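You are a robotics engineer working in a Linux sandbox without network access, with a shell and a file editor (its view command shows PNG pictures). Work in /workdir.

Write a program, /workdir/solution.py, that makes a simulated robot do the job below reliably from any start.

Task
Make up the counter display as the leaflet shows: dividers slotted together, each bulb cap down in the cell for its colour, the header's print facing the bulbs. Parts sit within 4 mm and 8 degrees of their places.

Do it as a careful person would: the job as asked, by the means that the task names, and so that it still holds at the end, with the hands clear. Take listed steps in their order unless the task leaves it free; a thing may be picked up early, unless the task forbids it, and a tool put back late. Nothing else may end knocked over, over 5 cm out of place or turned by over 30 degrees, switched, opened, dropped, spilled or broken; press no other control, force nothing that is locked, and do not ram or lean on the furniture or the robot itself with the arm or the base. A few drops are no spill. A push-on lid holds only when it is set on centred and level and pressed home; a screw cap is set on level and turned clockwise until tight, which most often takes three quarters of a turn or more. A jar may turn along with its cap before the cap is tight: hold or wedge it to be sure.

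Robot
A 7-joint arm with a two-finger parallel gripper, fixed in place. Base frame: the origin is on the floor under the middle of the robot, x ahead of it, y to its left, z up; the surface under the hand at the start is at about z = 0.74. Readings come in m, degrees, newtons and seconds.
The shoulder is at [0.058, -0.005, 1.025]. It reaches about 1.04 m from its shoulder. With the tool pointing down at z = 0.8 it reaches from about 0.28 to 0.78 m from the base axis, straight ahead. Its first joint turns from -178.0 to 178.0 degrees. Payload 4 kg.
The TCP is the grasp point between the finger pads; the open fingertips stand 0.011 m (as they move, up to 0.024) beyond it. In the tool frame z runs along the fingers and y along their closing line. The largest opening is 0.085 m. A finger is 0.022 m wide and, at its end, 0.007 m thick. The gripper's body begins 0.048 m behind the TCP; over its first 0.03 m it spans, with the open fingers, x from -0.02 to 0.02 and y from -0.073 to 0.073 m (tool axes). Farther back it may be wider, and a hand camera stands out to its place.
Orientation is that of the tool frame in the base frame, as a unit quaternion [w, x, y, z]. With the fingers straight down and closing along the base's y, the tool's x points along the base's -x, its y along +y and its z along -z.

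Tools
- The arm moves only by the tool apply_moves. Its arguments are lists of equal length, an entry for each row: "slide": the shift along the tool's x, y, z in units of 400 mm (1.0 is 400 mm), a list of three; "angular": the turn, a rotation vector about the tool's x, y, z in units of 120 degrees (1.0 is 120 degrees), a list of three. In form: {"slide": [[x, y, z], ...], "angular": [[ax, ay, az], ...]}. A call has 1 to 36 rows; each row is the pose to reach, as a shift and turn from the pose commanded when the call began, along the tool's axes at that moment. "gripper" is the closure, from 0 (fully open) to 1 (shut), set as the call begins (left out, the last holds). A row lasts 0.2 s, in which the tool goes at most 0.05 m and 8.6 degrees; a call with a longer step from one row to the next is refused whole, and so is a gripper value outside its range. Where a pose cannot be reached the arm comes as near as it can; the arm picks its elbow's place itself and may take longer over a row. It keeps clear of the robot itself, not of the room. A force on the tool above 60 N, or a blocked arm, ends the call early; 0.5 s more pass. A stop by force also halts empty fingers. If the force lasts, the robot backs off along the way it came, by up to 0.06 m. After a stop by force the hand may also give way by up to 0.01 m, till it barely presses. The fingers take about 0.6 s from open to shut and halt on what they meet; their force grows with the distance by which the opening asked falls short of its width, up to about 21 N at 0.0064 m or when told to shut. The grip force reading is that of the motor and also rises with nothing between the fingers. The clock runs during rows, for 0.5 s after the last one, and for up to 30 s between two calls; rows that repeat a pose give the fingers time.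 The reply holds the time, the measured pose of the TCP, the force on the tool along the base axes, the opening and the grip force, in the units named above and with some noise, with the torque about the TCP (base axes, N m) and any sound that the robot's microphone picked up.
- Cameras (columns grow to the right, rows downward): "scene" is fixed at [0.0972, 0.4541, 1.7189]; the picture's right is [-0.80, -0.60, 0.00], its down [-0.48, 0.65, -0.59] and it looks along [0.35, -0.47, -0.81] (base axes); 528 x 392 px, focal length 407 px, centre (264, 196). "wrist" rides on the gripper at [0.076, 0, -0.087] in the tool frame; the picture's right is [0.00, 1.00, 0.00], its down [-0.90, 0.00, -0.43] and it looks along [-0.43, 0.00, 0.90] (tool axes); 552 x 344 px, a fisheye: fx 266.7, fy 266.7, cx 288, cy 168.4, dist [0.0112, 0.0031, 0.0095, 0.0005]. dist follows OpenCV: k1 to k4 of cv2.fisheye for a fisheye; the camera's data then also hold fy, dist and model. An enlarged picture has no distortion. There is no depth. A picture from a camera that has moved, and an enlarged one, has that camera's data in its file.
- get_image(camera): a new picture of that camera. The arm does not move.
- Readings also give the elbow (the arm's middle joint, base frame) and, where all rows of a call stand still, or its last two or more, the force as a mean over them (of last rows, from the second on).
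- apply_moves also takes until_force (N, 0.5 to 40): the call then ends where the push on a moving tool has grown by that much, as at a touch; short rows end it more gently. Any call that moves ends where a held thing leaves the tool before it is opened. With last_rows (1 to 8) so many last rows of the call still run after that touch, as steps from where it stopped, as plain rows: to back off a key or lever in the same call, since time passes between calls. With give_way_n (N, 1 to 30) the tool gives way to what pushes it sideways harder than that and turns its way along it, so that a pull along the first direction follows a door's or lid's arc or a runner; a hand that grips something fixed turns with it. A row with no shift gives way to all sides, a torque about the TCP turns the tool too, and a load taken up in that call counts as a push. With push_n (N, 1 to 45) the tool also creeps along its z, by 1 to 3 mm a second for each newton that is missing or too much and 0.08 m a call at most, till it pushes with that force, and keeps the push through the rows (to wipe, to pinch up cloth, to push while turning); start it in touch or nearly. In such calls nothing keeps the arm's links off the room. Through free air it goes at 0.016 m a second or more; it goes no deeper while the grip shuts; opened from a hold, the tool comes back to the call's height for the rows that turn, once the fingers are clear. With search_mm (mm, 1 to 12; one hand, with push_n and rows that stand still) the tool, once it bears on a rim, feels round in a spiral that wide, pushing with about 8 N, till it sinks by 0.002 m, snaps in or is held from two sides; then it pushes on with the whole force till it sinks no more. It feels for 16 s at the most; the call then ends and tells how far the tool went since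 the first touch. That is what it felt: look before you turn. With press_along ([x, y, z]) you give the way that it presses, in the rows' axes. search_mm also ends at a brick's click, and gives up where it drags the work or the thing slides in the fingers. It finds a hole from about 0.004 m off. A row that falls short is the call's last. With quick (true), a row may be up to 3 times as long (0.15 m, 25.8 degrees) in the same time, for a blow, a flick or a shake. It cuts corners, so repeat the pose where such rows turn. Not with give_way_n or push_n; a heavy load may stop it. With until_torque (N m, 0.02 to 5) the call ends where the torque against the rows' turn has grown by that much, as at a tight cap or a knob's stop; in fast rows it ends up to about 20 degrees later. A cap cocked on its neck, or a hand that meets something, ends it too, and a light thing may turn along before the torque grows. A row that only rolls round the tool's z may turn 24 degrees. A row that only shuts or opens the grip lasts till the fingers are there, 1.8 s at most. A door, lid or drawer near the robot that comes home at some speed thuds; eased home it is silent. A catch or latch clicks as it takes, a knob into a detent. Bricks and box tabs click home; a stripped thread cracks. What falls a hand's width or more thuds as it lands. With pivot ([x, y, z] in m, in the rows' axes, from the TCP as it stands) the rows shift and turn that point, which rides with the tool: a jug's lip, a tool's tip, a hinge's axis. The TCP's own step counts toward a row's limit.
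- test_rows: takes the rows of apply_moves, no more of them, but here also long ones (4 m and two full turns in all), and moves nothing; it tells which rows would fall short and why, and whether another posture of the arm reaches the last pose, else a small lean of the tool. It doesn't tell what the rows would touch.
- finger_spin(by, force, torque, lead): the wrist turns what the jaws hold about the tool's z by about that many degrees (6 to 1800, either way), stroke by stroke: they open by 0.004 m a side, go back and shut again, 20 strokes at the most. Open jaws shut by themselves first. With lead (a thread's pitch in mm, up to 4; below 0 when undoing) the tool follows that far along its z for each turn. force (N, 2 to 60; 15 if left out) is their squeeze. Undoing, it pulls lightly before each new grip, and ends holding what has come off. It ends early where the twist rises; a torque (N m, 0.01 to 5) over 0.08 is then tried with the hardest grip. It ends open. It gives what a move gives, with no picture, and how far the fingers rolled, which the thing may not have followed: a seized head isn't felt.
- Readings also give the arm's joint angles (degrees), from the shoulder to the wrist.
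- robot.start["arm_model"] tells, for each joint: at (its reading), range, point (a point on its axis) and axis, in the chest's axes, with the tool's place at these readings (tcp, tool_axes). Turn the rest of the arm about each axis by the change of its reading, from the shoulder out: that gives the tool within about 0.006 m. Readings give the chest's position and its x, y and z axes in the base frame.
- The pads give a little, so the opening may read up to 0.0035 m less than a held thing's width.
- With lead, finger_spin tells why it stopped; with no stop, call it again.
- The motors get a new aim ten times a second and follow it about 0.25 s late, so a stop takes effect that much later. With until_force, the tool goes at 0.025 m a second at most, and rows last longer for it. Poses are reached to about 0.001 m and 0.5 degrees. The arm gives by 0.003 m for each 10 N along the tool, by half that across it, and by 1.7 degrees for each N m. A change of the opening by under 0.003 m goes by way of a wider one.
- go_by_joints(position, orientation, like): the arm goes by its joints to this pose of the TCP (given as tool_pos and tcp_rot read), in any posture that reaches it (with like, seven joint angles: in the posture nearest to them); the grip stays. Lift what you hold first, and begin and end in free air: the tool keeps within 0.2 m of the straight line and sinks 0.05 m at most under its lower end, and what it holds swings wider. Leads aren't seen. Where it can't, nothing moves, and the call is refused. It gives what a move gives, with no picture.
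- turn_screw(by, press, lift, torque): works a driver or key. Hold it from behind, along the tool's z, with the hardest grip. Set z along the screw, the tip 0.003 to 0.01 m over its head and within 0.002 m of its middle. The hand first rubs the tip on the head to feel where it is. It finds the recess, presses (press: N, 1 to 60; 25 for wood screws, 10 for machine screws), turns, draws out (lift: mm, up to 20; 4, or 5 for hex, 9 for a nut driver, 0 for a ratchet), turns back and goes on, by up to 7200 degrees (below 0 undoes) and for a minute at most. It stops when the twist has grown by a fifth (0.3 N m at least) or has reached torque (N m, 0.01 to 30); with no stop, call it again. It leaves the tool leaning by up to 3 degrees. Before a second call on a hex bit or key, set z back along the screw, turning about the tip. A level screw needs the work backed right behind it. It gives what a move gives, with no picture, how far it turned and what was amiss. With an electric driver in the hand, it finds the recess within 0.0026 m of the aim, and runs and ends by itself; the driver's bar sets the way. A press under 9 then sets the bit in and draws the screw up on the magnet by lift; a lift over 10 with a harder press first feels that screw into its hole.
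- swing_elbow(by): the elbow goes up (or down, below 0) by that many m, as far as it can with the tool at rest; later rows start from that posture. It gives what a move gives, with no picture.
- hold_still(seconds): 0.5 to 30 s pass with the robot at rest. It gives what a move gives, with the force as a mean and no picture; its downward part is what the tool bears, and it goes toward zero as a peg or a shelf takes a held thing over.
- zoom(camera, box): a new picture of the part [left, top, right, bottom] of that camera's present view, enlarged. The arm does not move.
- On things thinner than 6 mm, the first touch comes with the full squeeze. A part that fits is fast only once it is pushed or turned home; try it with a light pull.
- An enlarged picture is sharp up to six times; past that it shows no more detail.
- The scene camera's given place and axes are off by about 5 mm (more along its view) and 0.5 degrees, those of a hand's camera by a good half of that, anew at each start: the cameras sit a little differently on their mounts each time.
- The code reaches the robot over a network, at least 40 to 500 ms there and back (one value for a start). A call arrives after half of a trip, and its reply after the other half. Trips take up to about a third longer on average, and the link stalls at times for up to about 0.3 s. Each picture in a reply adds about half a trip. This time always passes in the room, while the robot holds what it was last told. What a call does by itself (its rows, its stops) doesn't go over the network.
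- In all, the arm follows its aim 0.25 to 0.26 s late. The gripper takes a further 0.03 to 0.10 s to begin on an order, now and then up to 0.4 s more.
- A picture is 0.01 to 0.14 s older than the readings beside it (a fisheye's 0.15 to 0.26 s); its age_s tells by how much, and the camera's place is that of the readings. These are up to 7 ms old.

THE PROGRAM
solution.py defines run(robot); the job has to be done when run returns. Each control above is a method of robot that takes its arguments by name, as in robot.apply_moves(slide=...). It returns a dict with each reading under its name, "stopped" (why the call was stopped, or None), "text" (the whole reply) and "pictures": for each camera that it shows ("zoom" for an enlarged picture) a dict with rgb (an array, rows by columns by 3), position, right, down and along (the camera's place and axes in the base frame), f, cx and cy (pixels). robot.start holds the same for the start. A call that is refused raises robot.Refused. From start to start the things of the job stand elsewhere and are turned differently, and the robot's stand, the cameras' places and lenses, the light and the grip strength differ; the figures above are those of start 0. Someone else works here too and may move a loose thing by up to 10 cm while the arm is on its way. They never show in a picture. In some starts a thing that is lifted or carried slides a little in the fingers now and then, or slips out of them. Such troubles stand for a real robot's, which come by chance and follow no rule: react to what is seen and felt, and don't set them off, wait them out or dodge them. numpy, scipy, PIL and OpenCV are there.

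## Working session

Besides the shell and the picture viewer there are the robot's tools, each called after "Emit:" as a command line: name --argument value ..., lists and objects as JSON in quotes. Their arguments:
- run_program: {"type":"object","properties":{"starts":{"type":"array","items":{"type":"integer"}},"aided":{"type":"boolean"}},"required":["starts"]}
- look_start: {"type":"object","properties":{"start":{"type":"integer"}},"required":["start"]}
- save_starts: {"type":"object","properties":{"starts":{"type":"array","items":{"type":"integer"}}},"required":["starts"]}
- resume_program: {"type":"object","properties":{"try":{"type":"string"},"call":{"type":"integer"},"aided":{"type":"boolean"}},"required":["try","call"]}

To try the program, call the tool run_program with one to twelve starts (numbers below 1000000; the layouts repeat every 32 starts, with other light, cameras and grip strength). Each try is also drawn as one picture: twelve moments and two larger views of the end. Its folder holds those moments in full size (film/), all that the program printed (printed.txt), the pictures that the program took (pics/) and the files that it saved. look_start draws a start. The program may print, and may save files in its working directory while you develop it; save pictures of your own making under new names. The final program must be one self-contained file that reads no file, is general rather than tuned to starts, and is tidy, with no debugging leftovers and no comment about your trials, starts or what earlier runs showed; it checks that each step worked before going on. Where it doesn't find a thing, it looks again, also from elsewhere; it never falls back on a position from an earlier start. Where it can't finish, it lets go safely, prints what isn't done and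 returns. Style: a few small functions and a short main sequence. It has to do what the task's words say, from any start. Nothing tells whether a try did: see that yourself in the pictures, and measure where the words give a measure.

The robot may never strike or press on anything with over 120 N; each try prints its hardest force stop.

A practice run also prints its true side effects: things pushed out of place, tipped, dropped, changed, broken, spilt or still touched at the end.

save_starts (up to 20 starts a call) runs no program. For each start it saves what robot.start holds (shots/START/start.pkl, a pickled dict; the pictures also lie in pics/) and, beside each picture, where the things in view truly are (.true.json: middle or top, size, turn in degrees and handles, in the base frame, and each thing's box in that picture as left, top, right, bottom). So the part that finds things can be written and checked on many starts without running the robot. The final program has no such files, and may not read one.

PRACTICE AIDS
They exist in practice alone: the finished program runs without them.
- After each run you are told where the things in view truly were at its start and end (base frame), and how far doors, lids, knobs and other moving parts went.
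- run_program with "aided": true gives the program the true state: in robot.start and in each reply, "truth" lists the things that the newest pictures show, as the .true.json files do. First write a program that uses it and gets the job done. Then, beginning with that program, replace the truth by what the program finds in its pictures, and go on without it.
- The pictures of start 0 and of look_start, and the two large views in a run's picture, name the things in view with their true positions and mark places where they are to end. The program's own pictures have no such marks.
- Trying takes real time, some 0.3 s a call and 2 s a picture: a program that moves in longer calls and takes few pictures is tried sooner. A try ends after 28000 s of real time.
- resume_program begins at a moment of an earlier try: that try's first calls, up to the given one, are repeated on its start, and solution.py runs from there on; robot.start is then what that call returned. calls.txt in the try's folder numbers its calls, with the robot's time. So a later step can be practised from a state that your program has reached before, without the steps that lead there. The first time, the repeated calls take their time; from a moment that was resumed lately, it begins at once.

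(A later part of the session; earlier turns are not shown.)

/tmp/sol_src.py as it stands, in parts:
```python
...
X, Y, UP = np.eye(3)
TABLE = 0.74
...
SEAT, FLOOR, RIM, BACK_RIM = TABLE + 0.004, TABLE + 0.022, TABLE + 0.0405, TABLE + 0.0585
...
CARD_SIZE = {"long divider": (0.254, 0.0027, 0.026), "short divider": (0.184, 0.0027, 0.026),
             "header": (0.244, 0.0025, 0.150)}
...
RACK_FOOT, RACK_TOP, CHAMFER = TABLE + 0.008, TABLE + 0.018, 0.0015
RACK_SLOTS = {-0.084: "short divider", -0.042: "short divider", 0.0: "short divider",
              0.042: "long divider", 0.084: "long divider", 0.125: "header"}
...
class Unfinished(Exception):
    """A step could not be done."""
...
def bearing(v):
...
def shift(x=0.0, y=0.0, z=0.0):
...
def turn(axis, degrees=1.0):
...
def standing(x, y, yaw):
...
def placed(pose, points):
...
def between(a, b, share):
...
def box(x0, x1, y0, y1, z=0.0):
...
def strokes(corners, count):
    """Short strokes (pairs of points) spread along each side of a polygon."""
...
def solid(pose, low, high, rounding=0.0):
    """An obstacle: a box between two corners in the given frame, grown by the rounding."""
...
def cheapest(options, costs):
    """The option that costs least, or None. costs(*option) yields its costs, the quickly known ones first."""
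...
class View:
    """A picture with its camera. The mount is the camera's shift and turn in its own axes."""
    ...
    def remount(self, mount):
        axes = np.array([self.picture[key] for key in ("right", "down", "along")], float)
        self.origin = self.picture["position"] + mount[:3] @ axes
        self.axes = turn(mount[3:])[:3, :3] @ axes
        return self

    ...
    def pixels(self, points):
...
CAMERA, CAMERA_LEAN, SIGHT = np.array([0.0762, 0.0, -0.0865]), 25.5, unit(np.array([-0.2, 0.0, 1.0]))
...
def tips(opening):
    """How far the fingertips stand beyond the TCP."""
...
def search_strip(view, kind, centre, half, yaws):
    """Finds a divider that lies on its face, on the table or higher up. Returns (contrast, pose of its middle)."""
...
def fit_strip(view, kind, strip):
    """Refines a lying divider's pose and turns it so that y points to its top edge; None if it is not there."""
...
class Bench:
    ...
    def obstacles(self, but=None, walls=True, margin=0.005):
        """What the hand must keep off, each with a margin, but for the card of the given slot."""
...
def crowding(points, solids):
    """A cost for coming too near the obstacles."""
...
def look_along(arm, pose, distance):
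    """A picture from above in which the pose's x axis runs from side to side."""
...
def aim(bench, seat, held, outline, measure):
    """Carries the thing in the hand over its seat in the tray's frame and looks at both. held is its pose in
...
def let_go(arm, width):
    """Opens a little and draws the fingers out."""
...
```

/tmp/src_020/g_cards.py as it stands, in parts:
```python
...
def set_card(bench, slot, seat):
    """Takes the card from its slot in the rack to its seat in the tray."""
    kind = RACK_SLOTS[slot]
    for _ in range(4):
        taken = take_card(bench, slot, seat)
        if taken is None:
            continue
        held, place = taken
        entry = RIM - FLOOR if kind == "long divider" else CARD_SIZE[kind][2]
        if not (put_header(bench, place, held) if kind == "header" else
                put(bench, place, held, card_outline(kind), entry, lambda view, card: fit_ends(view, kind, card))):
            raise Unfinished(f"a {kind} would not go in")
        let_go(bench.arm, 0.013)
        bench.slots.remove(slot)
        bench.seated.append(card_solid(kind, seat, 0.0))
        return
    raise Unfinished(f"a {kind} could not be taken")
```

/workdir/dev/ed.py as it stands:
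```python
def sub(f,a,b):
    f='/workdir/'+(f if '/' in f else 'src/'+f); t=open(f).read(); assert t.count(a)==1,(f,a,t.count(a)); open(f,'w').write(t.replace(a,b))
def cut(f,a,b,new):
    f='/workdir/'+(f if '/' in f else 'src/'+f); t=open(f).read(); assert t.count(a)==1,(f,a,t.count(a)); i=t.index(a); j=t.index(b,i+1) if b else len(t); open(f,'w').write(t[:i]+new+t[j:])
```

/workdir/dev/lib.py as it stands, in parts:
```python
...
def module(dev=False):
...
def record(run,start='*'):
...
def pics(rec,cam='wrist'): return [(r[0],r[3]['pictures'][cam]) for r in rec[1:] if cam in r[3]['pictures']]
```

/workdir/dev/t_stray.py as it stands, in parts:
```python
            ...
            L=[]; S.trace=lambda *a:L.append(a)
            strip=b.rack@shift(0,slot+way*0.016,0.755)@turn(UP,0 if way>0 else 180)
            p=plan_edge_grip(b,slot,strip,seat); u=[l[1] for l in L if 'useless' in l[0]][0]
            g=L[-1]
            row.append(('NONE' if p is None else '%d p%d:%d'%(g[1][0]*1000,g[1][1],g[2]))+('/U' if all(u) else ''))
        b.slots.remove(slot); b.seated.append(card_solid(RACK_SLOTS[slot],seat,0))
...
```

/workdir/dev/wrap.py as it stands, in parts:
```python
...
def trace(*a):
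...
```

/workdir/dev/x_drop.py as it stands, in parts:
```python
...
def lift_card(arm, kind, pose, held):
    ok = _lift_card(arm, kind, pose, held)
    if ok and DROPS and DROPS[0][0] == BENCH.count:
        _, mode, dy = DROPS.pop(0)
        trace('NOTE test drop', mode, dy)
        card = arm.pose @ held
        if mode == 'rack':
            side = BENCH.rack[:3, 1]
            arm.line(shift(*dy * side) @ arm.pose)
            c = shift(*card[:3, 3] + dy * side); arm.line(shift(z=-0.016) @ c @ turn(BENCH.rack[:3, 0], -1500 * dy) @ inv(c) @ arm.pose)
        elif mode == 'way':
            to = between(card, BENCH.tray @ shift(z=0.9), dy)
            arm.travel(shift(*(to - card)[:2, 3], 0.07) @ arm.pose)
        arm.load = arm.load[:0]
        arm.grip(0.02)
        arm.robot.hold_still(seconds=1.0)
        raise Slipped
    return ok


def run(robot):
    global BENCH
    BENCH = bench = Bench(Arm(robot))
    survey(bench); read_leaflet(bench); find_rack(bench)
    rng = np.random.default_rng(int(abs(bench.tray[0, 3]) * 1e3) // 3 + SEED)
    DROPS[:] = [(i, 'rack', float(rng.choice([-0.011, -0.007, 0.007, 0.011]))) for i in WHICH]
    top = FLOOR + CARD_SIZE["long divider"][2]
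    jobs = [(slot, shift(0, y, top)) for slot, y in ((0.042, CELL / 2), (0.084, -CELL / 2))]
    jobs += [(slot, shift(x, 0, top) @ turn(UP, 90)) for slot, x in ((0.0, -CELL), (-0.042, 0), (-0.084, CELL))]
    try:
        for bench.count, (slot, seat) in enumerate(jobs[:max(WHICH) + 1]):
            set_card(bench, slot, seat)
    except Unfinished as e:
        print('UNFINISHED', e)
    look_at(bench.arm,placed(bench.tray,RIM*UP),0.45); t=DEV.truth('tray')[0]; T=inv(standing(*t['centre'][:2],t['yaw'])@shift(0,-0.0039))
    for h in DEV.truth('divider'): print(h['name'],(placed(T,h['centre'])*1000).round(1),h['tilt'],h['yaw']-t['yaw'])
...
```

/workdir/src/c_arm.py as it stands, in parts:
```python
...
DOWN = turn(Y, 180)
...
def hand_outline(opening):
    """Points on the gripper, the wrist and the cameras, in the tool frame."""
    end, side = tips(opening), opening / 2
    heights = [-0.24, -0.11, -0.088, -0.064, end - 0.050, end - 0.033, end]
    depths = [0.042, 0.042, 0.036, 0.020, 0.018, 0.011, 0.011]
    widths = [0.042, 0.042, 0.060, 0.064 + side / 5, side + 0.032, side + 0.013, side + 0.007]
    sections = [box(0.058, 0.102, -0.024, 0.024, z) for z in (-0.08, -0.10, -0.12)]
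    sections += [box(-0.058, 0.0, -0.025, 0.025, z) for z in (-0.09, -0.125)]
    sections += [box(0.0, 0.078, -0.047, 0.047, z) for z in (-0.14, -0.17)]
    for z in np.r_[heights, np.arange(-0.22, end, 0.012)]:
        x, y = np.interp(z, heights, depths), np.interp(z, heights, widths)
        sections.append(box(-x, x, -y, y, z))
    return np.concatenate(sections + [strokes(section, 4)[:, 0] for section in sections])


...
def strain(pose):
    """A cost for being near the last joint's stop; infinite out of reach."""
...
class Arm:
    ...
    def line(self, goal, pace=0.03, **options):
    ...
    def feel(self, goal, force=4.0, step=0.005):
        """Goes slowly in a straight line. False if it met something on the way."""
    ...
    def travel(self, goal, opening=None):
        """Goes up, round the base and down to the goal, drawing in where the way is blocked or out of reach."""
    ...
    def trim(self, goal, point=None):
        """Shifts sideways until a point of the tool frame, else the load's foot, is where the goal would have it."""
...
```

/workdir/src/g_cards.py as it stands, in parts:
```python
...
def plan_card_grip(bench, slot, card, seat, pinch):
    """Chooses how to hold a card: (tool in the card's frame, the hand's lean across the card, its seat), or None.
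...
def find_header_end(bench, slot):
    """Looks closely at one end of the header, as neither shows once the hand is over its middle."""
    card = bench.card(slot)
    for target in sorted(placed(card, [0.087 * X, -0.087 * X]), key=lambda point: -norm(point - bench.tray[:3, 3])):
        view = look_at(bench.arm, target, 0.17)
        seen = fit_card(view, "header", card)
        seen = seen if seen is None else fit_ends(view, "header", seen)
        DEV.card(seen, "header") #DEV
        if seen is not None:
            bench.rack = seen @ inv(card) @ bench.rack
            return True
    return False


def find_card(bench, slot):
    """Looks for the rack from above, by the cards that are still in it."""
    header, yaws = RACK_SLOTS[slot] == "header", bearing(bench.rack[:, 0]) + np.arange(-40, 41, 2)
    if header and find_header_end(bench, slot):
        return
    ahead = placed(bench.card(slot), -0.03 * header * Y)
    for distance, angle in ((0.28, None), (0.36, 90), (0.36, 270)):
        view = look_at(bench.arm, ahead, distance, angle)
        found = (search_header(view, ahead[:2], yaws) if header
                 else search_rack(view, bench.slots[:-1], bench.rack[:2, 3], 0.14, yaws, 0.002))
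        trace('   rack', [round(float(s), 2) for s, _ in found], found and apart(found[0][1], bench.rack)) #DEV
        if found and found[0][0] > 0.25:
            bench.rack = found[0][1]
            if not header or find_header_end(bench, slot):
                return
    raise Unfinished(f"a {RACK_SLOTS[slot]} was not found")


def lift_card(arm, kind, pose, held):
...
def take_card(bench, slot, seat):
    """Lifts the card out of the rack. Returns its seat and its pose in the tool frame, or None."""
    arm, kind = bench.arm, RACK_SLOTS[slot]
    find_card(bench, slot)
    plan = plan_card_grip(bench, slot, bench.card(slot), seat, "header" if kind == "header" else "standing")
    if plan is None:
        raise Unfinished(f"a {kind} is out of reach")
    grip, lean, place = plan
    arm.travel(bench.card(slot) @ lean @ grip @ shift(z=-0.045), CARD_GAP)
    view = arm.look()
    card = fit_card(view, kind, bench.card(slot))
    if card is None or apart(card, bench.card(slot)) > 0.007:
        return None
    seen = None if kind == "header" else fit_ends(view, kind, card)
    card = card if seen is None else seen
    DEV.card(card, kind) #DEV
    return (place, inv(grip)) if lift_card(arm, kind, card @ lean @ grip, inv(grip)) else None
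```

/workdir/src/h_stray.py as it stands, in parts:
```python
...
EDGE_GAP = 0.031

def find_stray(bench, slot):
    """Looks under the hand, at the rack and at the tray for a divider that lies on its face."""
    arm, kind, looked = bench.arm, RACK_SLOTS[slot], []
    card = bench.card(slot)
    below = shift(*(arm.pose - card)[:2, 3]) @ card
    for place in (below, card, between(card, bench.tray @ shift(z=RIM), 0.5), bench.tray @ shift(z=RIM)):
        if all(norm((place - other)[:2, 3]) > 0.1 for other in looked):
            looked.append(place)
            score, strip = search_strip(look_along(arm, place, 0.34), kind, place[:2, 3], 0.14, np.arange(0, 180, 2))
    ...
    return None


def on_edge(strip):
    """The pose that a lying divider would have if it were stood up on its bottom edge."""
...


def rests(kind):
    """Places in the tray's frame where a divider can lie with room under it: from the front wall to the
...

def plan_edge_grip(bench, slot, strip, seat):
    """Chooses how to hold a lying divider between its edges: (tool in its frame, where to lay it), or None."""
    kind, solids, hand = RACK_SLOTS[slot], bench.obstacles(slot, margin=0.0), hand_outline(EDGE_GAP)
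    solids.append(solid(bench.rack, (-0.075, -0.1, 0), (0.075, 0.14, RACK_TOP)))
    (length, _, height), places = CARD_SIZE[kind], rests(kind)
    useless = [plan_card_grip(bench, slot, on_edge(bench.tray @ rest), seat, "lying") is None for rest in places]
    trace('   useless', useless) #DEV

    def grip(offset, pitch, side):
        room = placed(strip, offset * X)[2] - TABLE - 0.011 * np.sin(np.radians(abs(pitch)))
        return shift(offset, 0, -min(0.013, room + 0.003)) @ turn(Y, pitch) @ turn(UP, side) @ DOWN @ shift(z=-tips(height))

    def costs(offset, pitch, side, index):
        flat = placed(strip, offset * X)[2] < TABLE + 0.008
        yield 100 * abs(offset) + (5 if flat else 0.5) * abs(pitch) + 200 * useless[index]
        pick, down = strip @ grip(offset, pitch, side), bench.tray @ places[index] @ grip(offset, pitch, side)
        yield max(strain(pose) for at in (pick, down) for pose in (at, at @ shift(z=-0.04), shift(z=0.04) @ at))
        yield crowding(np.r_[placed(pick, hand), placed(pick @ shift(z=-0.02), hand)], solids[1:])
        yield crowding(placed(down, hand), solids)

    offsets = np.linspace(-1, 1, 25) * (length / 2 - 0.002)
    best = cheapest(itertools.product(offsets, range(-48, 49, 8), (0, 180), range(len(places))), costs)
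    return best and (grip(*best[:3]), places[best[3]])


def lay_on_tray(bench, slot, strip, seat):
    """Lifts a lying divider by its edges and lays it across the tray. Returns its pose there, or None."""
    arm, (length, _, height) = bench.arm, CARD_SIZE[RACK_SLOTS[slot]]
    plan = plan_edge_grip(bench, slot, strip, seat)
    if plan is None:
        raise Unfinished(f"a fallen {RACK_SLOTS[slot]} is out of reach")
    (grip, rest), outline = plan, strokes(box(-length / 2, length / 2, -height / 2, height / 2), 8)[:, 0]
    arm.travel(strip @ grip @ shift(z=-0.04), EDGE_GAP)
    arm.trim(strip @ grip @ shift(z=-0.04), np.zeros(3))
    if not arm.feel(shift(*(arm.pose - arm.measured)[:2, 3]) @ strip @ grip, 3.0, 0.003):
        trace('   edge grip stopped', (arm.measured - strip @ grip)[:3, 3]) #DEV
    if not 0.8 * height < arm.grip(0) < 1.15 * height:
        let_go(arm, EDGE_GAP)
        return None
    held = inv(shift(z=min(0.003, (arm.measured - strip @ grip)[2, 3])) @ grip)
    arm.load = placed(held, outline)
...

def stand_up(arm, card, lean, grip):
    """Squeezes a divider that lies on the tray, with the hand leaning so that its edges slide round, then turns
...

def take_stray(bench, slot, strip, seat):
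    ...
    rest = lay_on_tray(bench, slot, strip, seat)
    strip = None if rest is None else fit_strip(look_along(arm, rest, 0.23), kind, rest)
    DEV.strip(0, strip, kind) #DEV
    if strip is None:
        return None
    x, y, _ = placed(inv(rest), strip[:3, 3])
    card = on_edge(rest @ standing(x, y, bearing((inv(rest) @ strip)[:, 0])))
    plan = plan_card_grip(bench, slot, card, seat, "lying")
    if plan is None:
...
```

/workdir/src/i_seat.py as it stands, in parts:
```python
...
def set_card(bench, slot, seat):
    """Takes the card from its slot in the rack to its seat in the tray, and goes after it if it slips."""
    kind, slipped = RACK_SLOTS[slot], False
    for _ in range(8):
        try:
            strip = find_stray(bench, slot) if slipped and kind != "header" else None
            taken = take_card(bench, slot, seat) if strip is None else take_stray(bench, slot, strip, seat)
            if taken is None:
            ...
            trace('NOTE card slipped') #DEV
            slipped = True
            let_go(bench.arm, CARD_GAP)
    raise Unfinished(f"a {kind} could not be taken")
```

```bash
cd /workdir && for r in 11 12 13 14 15 16 17 18 19 20; do python dev/ev.py $r 2>/dev/null | grep -o -E '^[0-9]+_start[0-9]+ \([0-9]+ puts\)|#[0-9]+ (slid [a-z]+ \[[^]]*\] tilt [0-9]+|SLIP)' | paste -sd' ' | sed -E 's/ +/ /g; s/([0-9]+_start)/\n\1/g'; done | cut -c1-260 | grep -v '^$'; ls runs | wc -l
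```

```text
011_start2 (0 puts) 
011_start3 (0 puts) 
011_start5 (0 puts) 
011_start14 (0 puts) 
011_start24 (0 puts)
012_start0 (10 puts) #112 slid bulb [ 2.7 -0.5 -2. ] tilt 0 #128 slid bulb [ 2.2 -1. -2.7] tilt 0
013_start0 (0 puts)
014_start0 (16 puts) 
014_start3 (1 puts) #22 slid divider [ 7.4 0.3 -0.6] tilt 0 #26 slid divider [ 7.2 0.5 -0.2] tilt 0 
014_start4 (6 puts) 
014_start5 (0 puts) #21 SLIP
015_start3 (10 puts) 
015_start4 (17 puts) #24 slid divider [ 1.6 -0.1 1.9] tilt 4 #94 slid bulb [-0.9 -1.4 -1.2] tilt 3 #138 slid bulb [-1.5 -0.8 3.5] tilt 0 #256 slid bulb [ 0.2 -0.5 -3.4] tilt 0 
015_start6 (10 puts) #23 slid divider [-7.8 0.6 0.6] tilt 0 #30 slid divider [-12.5 0.9 -4.3] tilt 4 #37 slid divider [-12.4 0.8 -4.8] tilt 5 #44 slid divider [-14.6 0.8 -4.1] tilt 4 
015_start7 (14 puts) 
015_start8 (1 puts) #27 slid divider [ 8.5 -0. 0.3] tilt 0 
015_start9 (18 puts) #267 slid header [4.1 1. 0.7] tilt 0 #276 slid header [-5.3 0.6 0.5] tilt 1 
015_start10 (17 puts) #122 slid bulb [ 0.3 -1. 3.7] tilt 0 
015_start11 (17 puts) #24 slid divider [0.3 0.4 4.1] tilt 3 #227 slid bulb [-1.6 -0.7 3.8] tilt 0 #255 slid bulb [-1.5 -0.3 3.2] tilt 0 #259 slid bulb [-1.3 -0.8 3.6] tilt 1 #280 slid header [2.5 0.3 2.7] tilt 2 #288 slid header [ 3. -0.1 2.7] tilt 2 #296 slid
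017_start3 (6 puts) 
017_start6 (6 puts) 
017_start8 (13 puts) #56 slid divider [-0.7 0.3 5.7] tilt 4 
017_start14 (6 puts)
018_start2 (1 puts) #24 slid header [ 4.2 -0.8 2.1] tilt 0 
018_start8 (1 puts) #28 slid header [-12.9 0.4 -0.5] tilt 0
019_start1 (13 puts) #188 slid bulb [-13.5 -1.3 -5.7] tilt 76 
019_start7 (14 puts) #149 slid bulb [ 0.9 -0.7 -4.3] tilt 0 #178 slid bulb [ 11.4 -1.7 -10.7] tilt 73 #186 slid bulb [ 6.5 -1.2 -2.9] tilt 78 #194 slid bulb [ 3.5 -0.9 2.8] tilt 82 #198 slid bulb [ 4.1 -0.8 3.5] tilt 82 #205 slid bulb [ 0.7 -1.7 8. ] tilt 85 
019_start12 (16 puts) 
019_start13 (18 puts) #52 slid divider [2.7 0. 1.6] tilt 2 #200 slid bulb [ 1.7 0.7 -5.6] tilt 1 
019_start15 (16 puts) #186 slid bulb [-13.2 4.8 -5.2] tilt 76 
019_start16 (16 puts) #24 slid divider [-0.3 -0.1 3.2] tilt 2 #38 slid divider [ 0.5 -0.2 4.7] tilt 4 #93 slid bulb [ 0.1 0.1 -6.4] tilt 1 #119 slid bulb [ 0.4 -0.3 -4.6] tilt 1 #173 slid bulb [ 1.2 -0.7 -8.3] tilt 0
020_start1 (18 puts) #191 slid bulb [ 0.9 -0.6 -1.1] tilt 3 
020_start7 (2 puts) 
020_start16 (19 puts) #301 slid header [-2.2 -0.4 5.7] tilt 0 
020_start17 (18 puts) 
020_start18 (18 puts) #180 slid bulb [ 0.7 0.6 -4.5] tilt 1 #268 slid header [0.9 0.9 3.5] tilt 0 
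020_start19 (1 puts) 
020_start20 (2 puts) #53 SLIP 
020_start21 (18 puts) #80 slid divider [ 1. -0.1 3.7] tilt 3
56
```

```bash
cd /workdir/dev && cat > t_finger.py <<'EOF'
from lib import *
S=module(True); globals().update({k:v for k,v in vars(S).items() if not k.startswith('__') and k!='truth'})
p=dict(pics(record(25,5)))[42]; v=View(p)
cam=shift(*p['position']); cam[:3,:3]=np.transpose([p[k] for k in('right','down','along')])
tool=cam@inv(shift(*CAMERA)@turn(Y,-CAMERA_LEAN)@turn(UP,90))
k=6; im=(np.clip((p['rgb']/255.)**0.5,0,1)*255).astype(np.uint8); im=cv2.resize(im,None,fx=k,fy=k,interpolation=cv2.INTER_CUBIC)
w=0.031; end=tips(w)
for s in(1,-1):
  for d,wd,x in((0,7,11),(10,7,11),(20,7,11),(33,7,11),(33,13,11),(50,32,18),(0,0,11),(33,0,11)):
    q=(v.pixels(placed(tool,(x/1000,s*(w/2+wd/1000),end-d/1000)))+.5)*k
    cv2.circle(im,tuple(q.astype(int)),4,(255,0,0),-1); 
    if s>0: cv2.putText(im,f'{d},{wd}',tuple((q+[6,0]).astype(int)),0,.5,(255,255,0),1)
cv2.imwrite('/workdir/v/a.png',im[180*k:320*k,170*k:410*k,::-1])
EOF
python t_finger.py
```

```text
Traceback (most recent call last):
  File "/workdir/dev/t_finger.py", line 3, in <module>
    p=dict(pics(record(25,5)))[42]; v=View(p)
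      ~~~~~~~~~~~~~~~~~~~~~~~~^^^^
KeyError: 42
```

View /workdir/v/a.png

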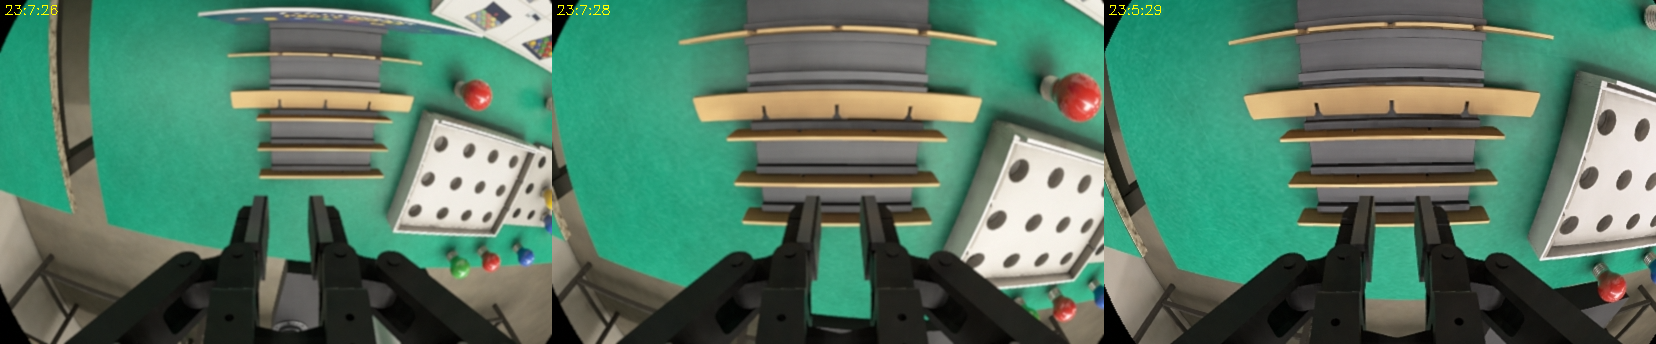

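```bash
cd /workdir/dev && grep get_image ../runs/025_start5/log.txt | cut -c1-8 | paste -sd' '; sed -i 's/record(25,5)))\[42\]/record(25,5)))[66]/; s/w=0.031/w=0.0023/' t_finger.py; sed -i 's/\[66\]/[43]/; s/w=0.0023/w=0.031/' t_finger.py; python t_finger.py
```

```text
  #2 get   #4 get   #6 get   #8 get   #10 ge   #12 ge   #14 ge   #16 ge   #19 ge   #30 ge   #32 ge   #41 ge   #43 ge   #52 ge   #54 ge   #56 ge   #58 ge   #66 ge   #71 ge   #73 ge   #75 ge   #77 ge   #79 ge   #81 ge   #90 ge   #92 ge   #94 ge   #96 ge   #98 ge   #100 g   #108 g   #113 g   #115 g   #117 g   #119 g   #121 g   #123 g   #125 g   #130 g   #134 g   #138 g   #142 g   #146 g
```

View /workdir/v/a.png

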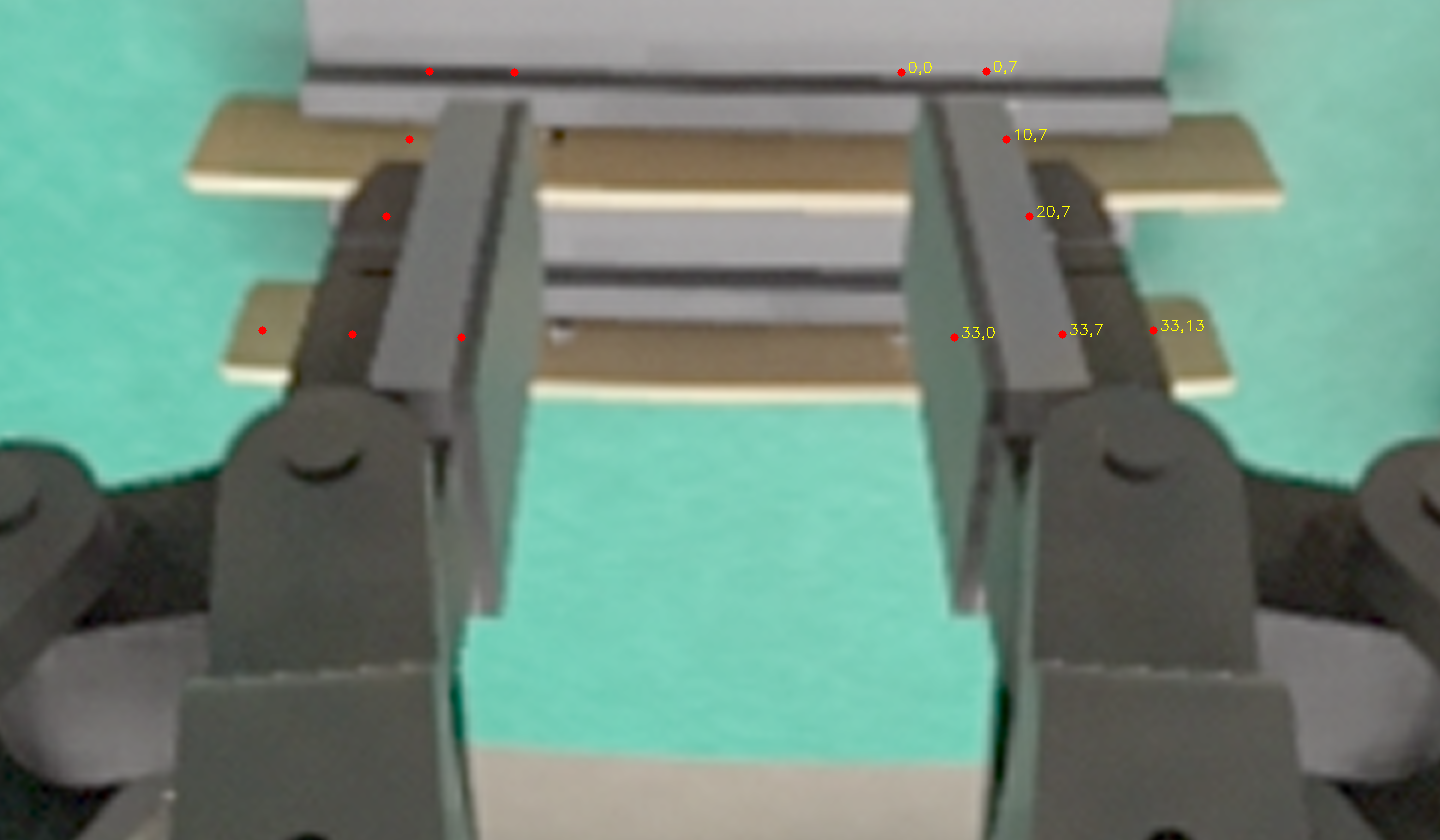

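```bash
cd /workdir && python - <<'EOF'
import sys; sys.path.insert(0,'dev')
from ed import *
sub('c_arm.py','''    heights = [-0.24, -0.11, -0.088, -0.064, end - 0.050, end - 0.033, end]
    depths = [0.042, 0.042, 0.036, 0.020, 0.018, 0.011, 0.011]
    widths = [0.042, 0.042, 0.060, 0.064 + side / 5, side + 0.032, side + 0.013, side + 0.007]
    sections = [box(0.058, 0.102, -0.024, 0.024, z) for z in (-0.08, -0.10, -0.12)]
''','''    heights = [-0.24, -0.11, -0.088, -0.064, end - 0.050, end - 0.037, end - 0.033, end]
    depths = [0.042, 0.042, 0.036, 0.020, 0.018, 0.013, 0.011, 0.011]
    widths = [0.042, 0.042, 0.060, 0.064 + side / 5, side + 0.032, side + 0.018, side + 0.007, side + 0.007]
    sections = [box(-0.007, 0.007, -side - 0.013, side + 0.013, end - z) for z in (0.013, 0.023, 0.033)]
    sections += [box(0.058, 0.102, -0.024, 0.024, z) for z in (-0.08, -0.10, -0.12)]
''')
cut('h_stray.py','def plan_edge_grip','def stand_up','''def plan_edge_grip(bench, slot, strip, seat):
    """Chooses how to hold a lying divider between its edges: (tool in its frame, where to lay it), or None.
    Only the thin fingertips may brush against the next card in the rack."""
    kind, hand = RACK_SLOTS[slot], hand_outline(EDGE_GAP)
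    (length, _, height), places, body = CARD_SIZE[kind], rests(kind), hand[hand[:, 2] < tips(EDGE_GAP) - 0.012]
    bare, padded = bench.obstacles(slot, margin=0.0), bench.obstacles(slot, margin=0.004)
    rack = solid(bench.rack, (-0.075, -0.1, 0), (0.075, 0.14, RACK_TOP), 0.003)
    useless = [plan_card_grip(bench, slot, on_edge(bench.tray @ rest), seat, "lying") is None for rest in places]
    trace('   useless', useless) #DEV

    def grip(offset, pitch, side):
        room = placed(strip, offset * X)[2] - TABLE - 0.011 * np.sin(np.radians(abs(pitch)))
        return shift(offset, 0, -min(0.013, room)) @ turn(Y, pitch) @ turn(UP, side) @ DOWN @ shift(z=-tips(height))

    def costs(offset, pitch, side, index):
        flat = placed(strip, offset * X)[2] < TABLE + 0.008
        yield 100 * abs(offset) + (5 if flat else 0.3) * abs(pitch) + 200 * useless[index]
        pick, down = strip @ grip(offset, pitch, side), bench.tray @ places[index] @ grip(offset, pitch, side)
        yield max(strain(pose) for at in (pick, down) for pose in (at, at @ shift(z=-0.04), shift(z=0.04) @ at))
        yield crowding(np.concatenate([placed(pick @ shift(z=-back), body) for back in (0, 0.02, 0.04)]), padded[1:])
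        yield crowding(placed(pick, hand), bare[1:] + [rack])
        yield crowding(placed(down, hand), padded)

    offsets = np.linspace(-1, 1, 25) * (length / 2 - 0.002)
    best = cheapest(itertools.product(offsets, range(-48, 49, 8), (0, 180), range(len(places))), costs)
    return best and (grip(*best[:3]), places[best[3]])


def lay_on_tray(bench, slot, strip, seat):
    """Lifts a lying divider by its edges and lays it across the tray. Returns its pose there, or None.
    One that has flipped round between the pads is let go at a slant, so that it falls flat."""
    arm, (length, _, height) = bench.arm, CARD_SIZE[RACK_SLOTS[slot]]
    plan = plan_edge_grip(bench, slot, strip, seat)
    if plan is None:
        raise Unfinished(f"a fallen {RACK_SLOTS[slot]} is out of reach")
    (grip, rest), outline = plan, strokes(box(-length / 2, length / 2, -height / 2, height / 2), 8)[:, 0]
    arm.travel(strip @ grip @ shift(z=-0.04), EDGE_GAP)
    arm.trim(strip @ grip @ shift(z=-0.04), np.zeros(3))
    if not arm.feel(shift(*(arm.pose - arm.measured)[:2, 3]) @ strip @ grip, 3.0, 0.003):
        trace('NOTE edge grip stopped', (arm.measured - strip @ grip)[:3, 3]) #DEV
    if not 0.0012 < arm.grip(0) < 1.15 * height:
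        let_go(arm, EDGE_GAP)
        return None
    held = inv(shift(z=min(0.003, (arm.measured - strip @ grip)[2, 3])) @ grip)
    arm.load = placed(held, outline)
    arm.line(shift(z=0.035) @ arm.pose, 0.008)
    aim(bench, rest, held, outline, lambda view, strip: None)
    arm.feel(shift(z=-0.004) @ bench.tray @ rest @ inv(held), 3.0)
    if arm.opening < height / 2:
        trace('NOTE flipped') #DEV
        arm.line(shift(z=0.004) @ arm.pose @ held @ turn(X, 30) @ inv(held))
    let_go(arm, EDGE_GAP + 0.004)
    return bench.tray @ rest


''')
sub('h_stray.py','''    strip = None if rest is None else fit_strip(look_along(arm, rest, 0.23), kind, rest)
    DEV.strip(0, strip, kind) #DEV
''','''    strip = None if rest is None else measure_strip(arm, kind, rest)
''')
cut('h_stray.py','def find_stray','def on_edge','''def measure_strip(arm, kind, guess):
    """The pose of a lying divider from a close look, or None."""
    view = look_along(arm, guess, 0.23)
    score, strip = search_strip(view, kind, guess[:2, 3], 0.03, bearing(guess[:, 0]) + np.arange(-8, 9))
    strip = fit_strip(view, kind, strip) if score > 0.45 else None
    DEV.strip(score, strip, kind) #DEV
    return strip


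def find_stray(bench, slot):
    """Looks under the hand, at the rack and at the tray for a divider that lies on its face."""
    arm, kind, looked = bench.arm, RACK_SLOTS[slot], []
    card = bench.card(slot)
    below = shift(*(arm.pose - card)[:2, 3]) @ card
    for place in (below, card, between(card, bench.tray @ shift(z=RIM), 0.5), bench.tray @ shift(z=RIM)):
        if all(norm((place - other)[:2, 3]) > 0.1 for other in looked):
            looked.append(place)
            score, guess = search_strip(look_along(arm, place, 0.34), kind, place[:2, 3], 0.14, np.arange(0, 180, 2))
            trace('   stray', score, guess[:3, 3] if score else '') #DEV
            strip = measure_strip(arm, kind, guess) if score > 0.4 else None
            if strip is not None:
                return strip
    return None


''')
sub('h_stray.py','''    x, y, _ = placed(inv(rest), strip[:3, 3])
    card = on_edge(rest @ standing(x, y, bearing((inv(rest) @ strip)[:, 0])))
''','''    card = on_edge(rest @ standing(*placed(inv(rest), strip[:3, 3])[:2], bearing((inv(rest) @ strip)[:, 0])))
''')
sub('g_cards.py','''    DEV.card(card, kind) #DEV
    return (place''','''    DEV.card(card, kind) #DEV
    bench.rack = card @ inv(bench.card(slot)) @ bench.rack
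    return (place''')
EOF
sed -i 's/strip=b.rack@shift(0,slot+way\*0.016,0.755)/strip=b.rack@shift(0,slot+way*0.018,0.756)/' dev/t_stray.py
cd dev; for s in 7 14 2 5; do python t_stray.py $s | cut -c1-200 & done; wait; python mock.py 7 14 2 1 | cut -c1-200
```

```text
5 125 p0:74 | -125 p0:12 | NONE | -125 p-24:37 | 90 p24:16 | 90 p0:70 | 90 p24:16 | 90 p0:70 | 90 p24:16 | -90 p-24:16 155s
2 125 p0:74 | -125 p0:12 | NONE | NONE | 90 p0:17 | -90 p0:70 | 90 p24:16 | -90 p0:70 | -90 p0:16 | 90 p24:16 172s
14 125 p0:74 | -125 p0:12 | NONE | -125 p-24:19 | 90 p24:16 | 90 p0:70 | 90 p24:16 | 90 p0:70 | 90 p24:16 | 90 p24:16 179s
7 -125 p0:74 | -125 p0:12 | 125 p32:74 | 125 p24:19 | -90 p-24:16 | 90 p0:70 | -90 p-24:16 | 90 p0:70 | -90 p-24:16 | 90 p24:16 185s
7 -52,0,p0,r0:4 | -52,0,p0,r21:17 | -14,0,p0,r0:3 | -14,0,p0,r0:3 | -14,0,p0,r0:2 | 0,180,p0,r0:0 [] 339 3s
14 51,180,p0,r0:5 | -52,0,p0,r21:17 | -14,0,p0,r0:2 | -14,0,p0,r0:2 | -14,0,p0,r0:2 | 0,180,p0,r18:12 [] 332 2s
2 51,180,p0,r0:3 | -52,0,p0,r21:16 | 14,180,p0,r0:3 | -14,0,p0,r0:3 | -14,0,p0,r0:3 | 0,0,p0,r18:10 [] 364 2s
1 51,180,p0,r3:5 | 51,180,p0,r21:16 | 14,180,p0,r0:3 | -14,0,p0,r0:3 | -14,0,p0,r0:3 | 0,0,p20,r18:25 [] 313 2s
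```

```bash
cd /workdir && python - <<'EOF'
import sys; sys.path.insert(0,'dev')
from ed import *
sub('c_arm.py','''    sections = [box(-0.007, 0.007, -side - 0.013, side + 0.013, end - z) for z in (0.013, 0.023, 0.033)]
''','''    sections = [box(-0.007, 0.007, -side - y, side + y, end - z) for y in (0.01, 0.013) for z in (0.013, 0.025)]
''')
cut('h_stray.py','def plan_edge_grip','def lay_on_tray','''def plan_edge_grip(bench, slot, strip, seat):
    """Chooses how to hold a lying divider between its edges: (tool in its frame, where to lay it), or None.
    Only the fingertips may brush against the next card in the rack."""
    kind, hand, solids = RACK_SLOTS[slot], hand_outline(EDGE_GAP), bench.obstacles(slot)
    (length, _, height), body = CARD_SIZE[kind], hand[hand[:, 2] < tips(EDGE_GAP) - 0.02]
    rack = solid(bench.rack, (-0.075, -0.1, 0), (0.075, 0.14, RACK_TOP), 0.003)
    places = [rest for rest in rests(kind) if plan_card_grip(bench, slot, on_edge(bench.tray @ rest), seat, "lying")]
    trace('   places', len(places)) #DEV

    def grip(offset, pitch, side):
        room = placed(strip, offset * X)[2] - TABLE - 0.011 * np.sin(np.radians(abs(pitch)))
        return shift(offset, 0, -min(0.013, room)) @ turn(Y, pitch) @ turn(UP, side) @ DOWN @ shift(z=-tips(height))

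    def reaching(pose):
        return max(strain(pose), strain(pose @ shift(z=-0.04)), strain(shift(z=0.04) @ pose))

    @functools.cache
    def picking(*choice):
        pick = strip @ grip(*choice)
        cost = reaching(pick) + crowding(placed(pick, hand), [rack] + bench.obstacles(slot, margin=0.0)[1:])
        return cost if cost == np.inf else cost + crowding(
            np.r_[placed(pick, body), placed(pick @ shift(z=-0.03), body)], solids[1:])

    def costs(offset, pitch, side, index):
        yield 100 * abs(offset) + (5 if placed(strip, offset * X)[2] < TABLE + 0.008 else 0.3) * abs(pitch)
        yield picking(offset, pitch, side)
        down = bench.tray @ places[index] @ grip(offset, pitch, side)
        yield reaching(down)
        yield crowding(placed(down, hand), solids)

    offsets = np.linspace(-1, 1, 17) * (length / 2 - 0.003)
    best = cheapest(itertools.product(offsets, range(-48, 49, 8), (0, 180), range(len(places))), costs)
    return best and (grip(*best[:3]), places[best[3]])


''')
EOF
sed -i "s/; u=\[l\[1\] for l in L if 'useless' in l\[0\]\]\[0\]/; u=[l[1] for l in L if 'places' in l[0]][0]/; s/('\/U' if all(u) else '')/'\/%d'%u/" dev/t_stray.py
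cd dev; nproc; for s in 7 14 2 5; do OMP_NUM_THREADS=1 python t_stray.py $s | cut -c1-200 & done; wait
```

```text
2
7 -124 p-32:69/4 | -124 p0:12/4 | 124 p32:44/4 | 124 p24:19/4 | -89 p-32:19/8 | 89 p32:66/8 | -89 p-32:19/8 | 89 p32:66/8 | -89 p-32:19/8 | 89 p32:19/8 42s
5 124 p32:73/4 | -124 p0:12/4 | NONE/4 | -124 p-24:41/4 | 89 p24:23/8 | -89 p-32:66/8 | 89 p24:23/8 | -89 p-32:69/8 | 89 p32:19/8 | 89 p24:23/8 43s
2 NONE/4 | -124 p0:12/4 | NONE/4 | NONE/4 | 89 p0:24/8 | NONE/8 | 89 p24:23/8 | NONE/8 | -89 p0:24/8 | 89 p24:23/8 45s
14 124 p32:69/2 | -124 p0:12/2 | NONE/2 | -124 p-24:19/2 | 89 p32:19/4 | -89 p-40:37/4 | 89 p32:19/4 | -89 p-32:66/4 | 89 p32:19/4 | 89 p32:19/4 70s
```

```bash
cd /workdir && python - <<'EOF'
import sys; sys.path.insert(0,'dev')
from ed import *
sub('g_cards.py','''    if header and find_header_end(bench, slot):
        return
''','''    if header and find_header_end(bench, slot):
        return True
''')
sub('g_cards.py','''                return
    raise Unfinished(f"a {RACK_SLOTS[slot]} was not found")
''','''                return True
    return False
''')
sub('g_cards.py','''    find_card(bench, slot)
''','''    if not find_card(bench, slot):
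        return None
''')
sub('i_seat.py','''    kind, slipped = RACK_SLOTS[slot], False
    for _ in range(8):
        try:
            strip = find_stray(bench, slot) if slipped and kind != "header" else None
''','''    kind = RACK_SLOTS[slot]
    for attempt in range(8):
        try:
            strip = find_stray(bench, slot) if attempt and kind != "header" else None
''')
sub('i_seat.py','''            slipped = True
''','')
EOF
sed -i 's/rng.choice(\[-0.011, -0.007, 0.007, 0.011\])/rng.choice([-0.005, -0.004, 0.004, 0.005])/; s/-1500 \* dy/-3000 * dy/' dev/x_drop.py; python build.py dev/x_drop.py
```

```text
1423 lines
```

Emit:
run_program --starts '[7,5,16,18]' --aided true

```text
start 7: the program ran to its end; ended at 503 s after 238 calls; force stops 0; side effects: none; picture: runs/026_start7/film.png
truly, at the start (base frame, m): display tray middle [0.425, -0.065, 0.769], turned -89.0 degrees; long divider middle [0.525, 0.227, 0.761], turned -80.0 degrees; long divider middle [0.567, 0.234, 0.761], turned -80.0 degrees; short divider middle [0.401, 0.205, 0.761], turned -80.0 degrees; short divider middle [0.443, 0.213, 0.761], turned -80.0 degrees; short divider middle [0.484, 0.22, 0.761], turned -80.0 degrees; header card middle [0.606, 0.241, 0.823], turned -80.0 degrees; yellow party bulb middle [0.548, -0.519, 0.776], turned -36.0 degrees; blue party bulb middle [0.55, -0.403, 0.776], turned 61.0 degrees; green party bulb middle [0.617, -0.22, 0.776], turned -157.0 degrees; red party bulb middle [0.573, 0.016, 0.776], turned -111.0 degrees; blue party bulb middle [0.275, -0.359, 0.776], turned -64.0 degrees; green party bulb middle [0.441, -0.44, 0.78], turned -90.0 degrees; red party bulb middle [0.264, -0.224, 0.776], turned 136.0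 degrees; yellow party bulb middle [0.44, -0.316, 0.78], turned -90.0 degrees; green party bulb middle [0.248, -0.134, 0.776], turned 45.0 degrees
truly, at the end (base frame, m): display tray middle [0.428, -0.06, 0.769], turned -90.0 degrees; long divider middle [0.455, -0.059, 0.775], turned -90.0 degrees; long divider middle [0.393, -0.059, 0.775], turned 90.0 degrees; short divider middle [0.402, 0.206, 0.761], turned -80.0 degrees; short divider middle [0.424, -0.059, 0.775], turned 0.0 degrees; short divider middle [0.424, 0.003, 0.775], turned 0.0 degrees; header card middle [0.613, 0.242, 0.823], turned -80.0 degrees; yellow party bulb middle [0.548, -0.519, 0.776], turned -36.0 degrees; blue party bulb middle [0.55, -0.403, 0.776], turned 61.0 degrees; green party bulb middle [0.617, -0.22, 0.776], turned -157.0 degrees; red party bulb middle [0.573, 0.016, 0.776], turned -111.0 degrees; blue party bulb middle [0.275, -0.359, 0.776], turned -64.0 degrees; green party bulb middle [0.441, -0.44, 0.78], turned -90.0 degrees; red party bulb middle [0.264, -0.224, 0.776], turned 136.0 degrees; yellow party bulb middle [0.44, -0.316, 0.78], turned -90.0 degrees; green party bulb middle [0.248, -0.134, 0.776], turned 45.0 degrees
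long divider [ -1.   30.9 775. ] 0 0.0
long divider [ -1.  -31.1 775. ] 0 180.0
short divider [-266.   -22.1  761. ] 0 10.0
short divider [ -1.   -0.1 775. ] 2 90.0
short divider [-63.   -0.1 775. ] 0 90.0
calls 238 real s 414

start 5: the program ran to its end; ended at 420 s after 182 calls; force stops 0; side effects: none; picture: runs/026_start5/film.png
truly, at the start (base frame, m): display tray middle [0.461, 0.092, 0.769], turned -91.0 degrees; long divider middle [0.537, 0.397, 0.761], turned -87.0 degrees; long divider middle [0.579, 0.399, 0.761], turned -87.0 degrees; short divider middle [0.412, 0.39, 0.761], turned -87.0 degrees; short divider middle [0.454, 0.393, 0.761], turned -87.0 degrees; short divider middle [0.496, 0.395, 0.761], turned -87.0 degrees; header card middle [0.619, 0.401, 0.823], turned -87.0 degrees; yellow party bulb middle [0.745, -0.208, 0.776], turned 79.0 degrees; blue party bulb middle [0.324, -0.352, 0.776], turned 151.0 degrees; green party bulb middle [0.321, -0.251, 0.776], turned -60.0 degrees; red party bulb middle [0.642, 0.128, 0.776], turned 84.0 degrees; blue party bulb middle [0.475, -0.235, 0.78], turned -91.0 degrees; green party bulb middle [0.71, -0.313, 0.776], turned 20.0 degrees; red party bulb middle [0.371, -0.095, 0.776], turned 28.0 degrees; yellow party bulb middle [0.664, 0.0, 0.776], turned 142.0 degrees; green party bulb middle [0.627, -0.245, 0.776], turned 137.0 degrees
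truly, at the end (base frame, m): display tray middle [0.461, 0.092, 0.769], turned -91.0 degrees; long divider middle [0.489, 0.091, 0.775], turned -91.0 degrees; long divider middle [0.453, 0.022, 0.802], turned -1.0 degrees; short divider middle [0.412, 0.39, 0.761], turned -87.0 degrees; short divider middle [0.454, 0.393, 0.761], turned -87.0 degrees; short divider middle [0.496, 0.395, 0.761], turned -87.0 degrees; header card middle [0.624, 0.402, 0.823], turned -87.0 degrees; yellow party bulb middle [0.745, -0.208, 0.776], turned 79.0 degrees; blue party bulb middle [0.324, -0.352, 0.776], turned 151.0 degrees; green party bulb middle [0.321, -0.251, 0.776], turned -60.0 degrees; red party bulb middle [0.642, 0.128, 0.776], turned 84.0 degrees; blue party bulb middle [0.475, -0.235, 0.78], turned -91.0 degrees; green party bulb middle [0.71, -0.313, 0.776], turned 20.0 degrees; red party bulb middle [0.371, -0.095, 0.776], turned 28.0 degrees; yellow party bulb middle [0.664, 0.0, 0.776], turned 142.0 degrees; green party bulb middle [0.627, -0.245, 0.776], turned 137.0 degrees
UNFINISHED a long divider could not be taken
long divider [  0.5  31.9 775. ] 0 0.0
long divider [ 70.1  -2.9 802. ] 5 90.0
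short divider [-297.1  -50.3  761. ] 0 4.0
short divider [-300.8   -8.4  761. ] 0 4.0
short divider [-303.6   33.6  761. ] 0 4.0
calls 182 real s 349

start 16: the program ran to its end; ended at 613 s after 256 calls; force stops 0; side effects: none; picture: runs/026_start16/film.png
truly, at the start (base frame, m): display tray middle [0.251, 0.424, 0.769], turned -124.0 degrees; long divider middle [0.073, 0.684, 0.761], turned -34.0 degrees; long divider middle [0.096, 0.719, 0.761], turned -34.0 degrees; short divider middle [0.003, 0.579, 0.761], turned -34.0 degrees; short divider middle [0.026, 0.614, 0.761], turned -34.0 degrees; short divider middle [0.049, 0.649, 0.761], turned -34.0 degrees; header card middle [0.118, 0.752, 0.823], turned -34.0 degrees; yellow party bulb middle [0.374, 0.597, 0.776], turned 148.0 degrees; blue party bulb middle [0.466, 0.076, 0.776], turned 56.0 degrees; green party bulb middle [0.756, 0.342, 0.776], turned 29.0 degrees; red party bulb middle [0.611, 0.449, 0.776], turned 127.0 degrees; blue party bulb middle [0.473, 0.484, 0.776], turned 26.0 degrees; green party bulb middle [0.647, 0.062, 0.776], turned -73.0 degrees; red party bulb middle [0.654, 0.363, 0.776], turned -101.0 degrees; yellow party bulb middle [0.494, 0.248, 0.78], turned -45.0 degrees; green party bulb middle [0.551, -0.002, 0.776], turned 31.0 degrees
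truly, at the end (base frame, m): display tray middle [0.251, 0.423, 0.769], turned -124.0 degrees; long divider middle [0.225, 0.385, 0.79], turned 145.0 degrees; long divider middle [0.096, 0.719, 0.761], turned -34.0 degrees; short divider middle [0.003, 0.579, 0.761], turned -34.0 degrees; short divider middle [0.026, 0.614, 0.761], turned -34.0 degrees; short divider middle [0.049, 0.649, 0.761], turned -34.0 degrees; header card middle [0.118, 0.751, 0.823], turned -34.0 degrees; yellow party bulb middle [0.374, 0.597, 0.776], turned 148.0 degrees; blue party bulb middle [0.466, 0.076, 0.776], turned 56.0 degrees; green party bulb middle [0.756, 0.342, 0.776], turned 29.0 degrees; red party bulb middle [0.611, 0.449, 0.776], turned 127.0 degrees; blue party bulb middle [0.473, 0.484, 0.776], turned 26.0 degrees; green party bulb middle [0.647, 0.062, 0.776], turned -73.0 degrees; red party bulb middle [0.654, 0.363, 0.776], turned -101.0 degrees; yellow party bulb middle [0.494, 0.248, 0.78], turned -45.0 degrees; green party bulb middle [0.551, -0.002, 0.776], turned 31.0 degrees
UNFINISHED a long divider could not be taken
long divider [ 46.    3.6 790. ] 90 269.0
long divider [-158.7 -290.1  761. ] 0 90.0
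short divider [   9.3 -288.9  761. ] 0 90.0
short divider [ -32.5 -289.4  761. ] 0 90.0
short divider [ -74.4 -289.9  761. ] 0 90.0
calls 256 real s 443

start 18: the program ran to its end; ended at 85 s after 34 calls; force stops 0; side effects: none; picture: runs/026_start18/film.png
truly, at the start (base frame, m): display tray middle [0.438, 0.421, 0.769], turned 46.0 degrees; long divider middle [0.217, 0.582, 0.761], turned -41.0 degrees; long divider middle [0.244, 0.613, 0.761], turned -41.0 degrees; short divider middle [0.135, 0.486, 0.761], turned -41.0 degrees; short divider middle [0.162, 0.518, 0.761], turned -41.0 degrees; short divider middle [0.189, 0.55, 0.761], turned -41.0 degrees; header card middle [0.27, 0.644, 0.823], turned -41.0 degrees; yellow party bulb middle [0.676, 0.062, 0.776], turned -101.0 degrees; blue party bulb middle [0.657, 0.378, 0.776], turned 124.0 degrees; green party bulb middle [0.587, 0.029, 0.776], turned -109.0 degrees; red party bulb middle [0.238, 0.297, 0.776], turned -70.0 degrees; blue party bulb middle [0.573, 0.169, 0.78], turned -45.0 degrees; green party bulb middle [0.489, 0.048, 0.776], turned -83.0 degrees; red party bulb middle [0.431, 0.115, 0.776], turned 98.0 degrees; yellow party bulb middle [0.306, 0.254, 0.776], turned 79.0 degrees; green party bulb middle [0.354, 0.198, 0.776], turned -139.0 degrees
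truly, at the end (base frame, m): display tray middle [0.438, 0.421, 0.769], turned 46.0 degrees; long divider middle [0.227, 0.593, 0.755], turned -41.0 degrees; long divider middle [0.244, 0.614, 0.761], turned -41.0 degrees; short divider middle [0.134, 0.488, 0.761], turned -41.0 degrees; short divider middle [0.162, 0.519, 0.761], turned -41.0 degrees; short divider middle [0.189, 0.551, 0.761], turned -41.0 degrees; header card middle [0.275, 0.649, 0.823], turned -41.0 degrees; yellow party bulb middle [0.676, 0.062, 0.776], turned -101.0 degrees; blue party bulb middle [0.657, 0.378, 0.776], turned 124.0 degrees; green party bulb middle [0.587, 0.029, 0.776], turned -109.0 degrees; red party bulb middle [0.238, 0.297, 0.776], turned -70.0 degrees; blue party bulb middle [0.573, 0.169, 0.78], turned -45.0 degrees; green party bulb middle [0.489, 0.048, 0.776], turned -83.0 degrees; red party bulb middle [0.431, 0.115, 0.776], turned 98.0 degrees; yellow party bulb middle [0.306, 0.254, 0.776], turned 79.0 degrees; green party bulb middle [0.354, 0.198, 0.776], turned -139.0 degrees
UNFINISHED a fallen long divider is out of reach
long divider [-22.8 275.2 755. ] 116 -87.0
long divider [  4.1 277.5 761. ] 0 -87.0
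short divider [-163.   269.1  761. ] 0 -87.0
short divider [-121.2  270.5  761. ] 0 -87.0
short divider [-79.5 273.3 761. ] 0 -87.0
calls 34 real s 89
```

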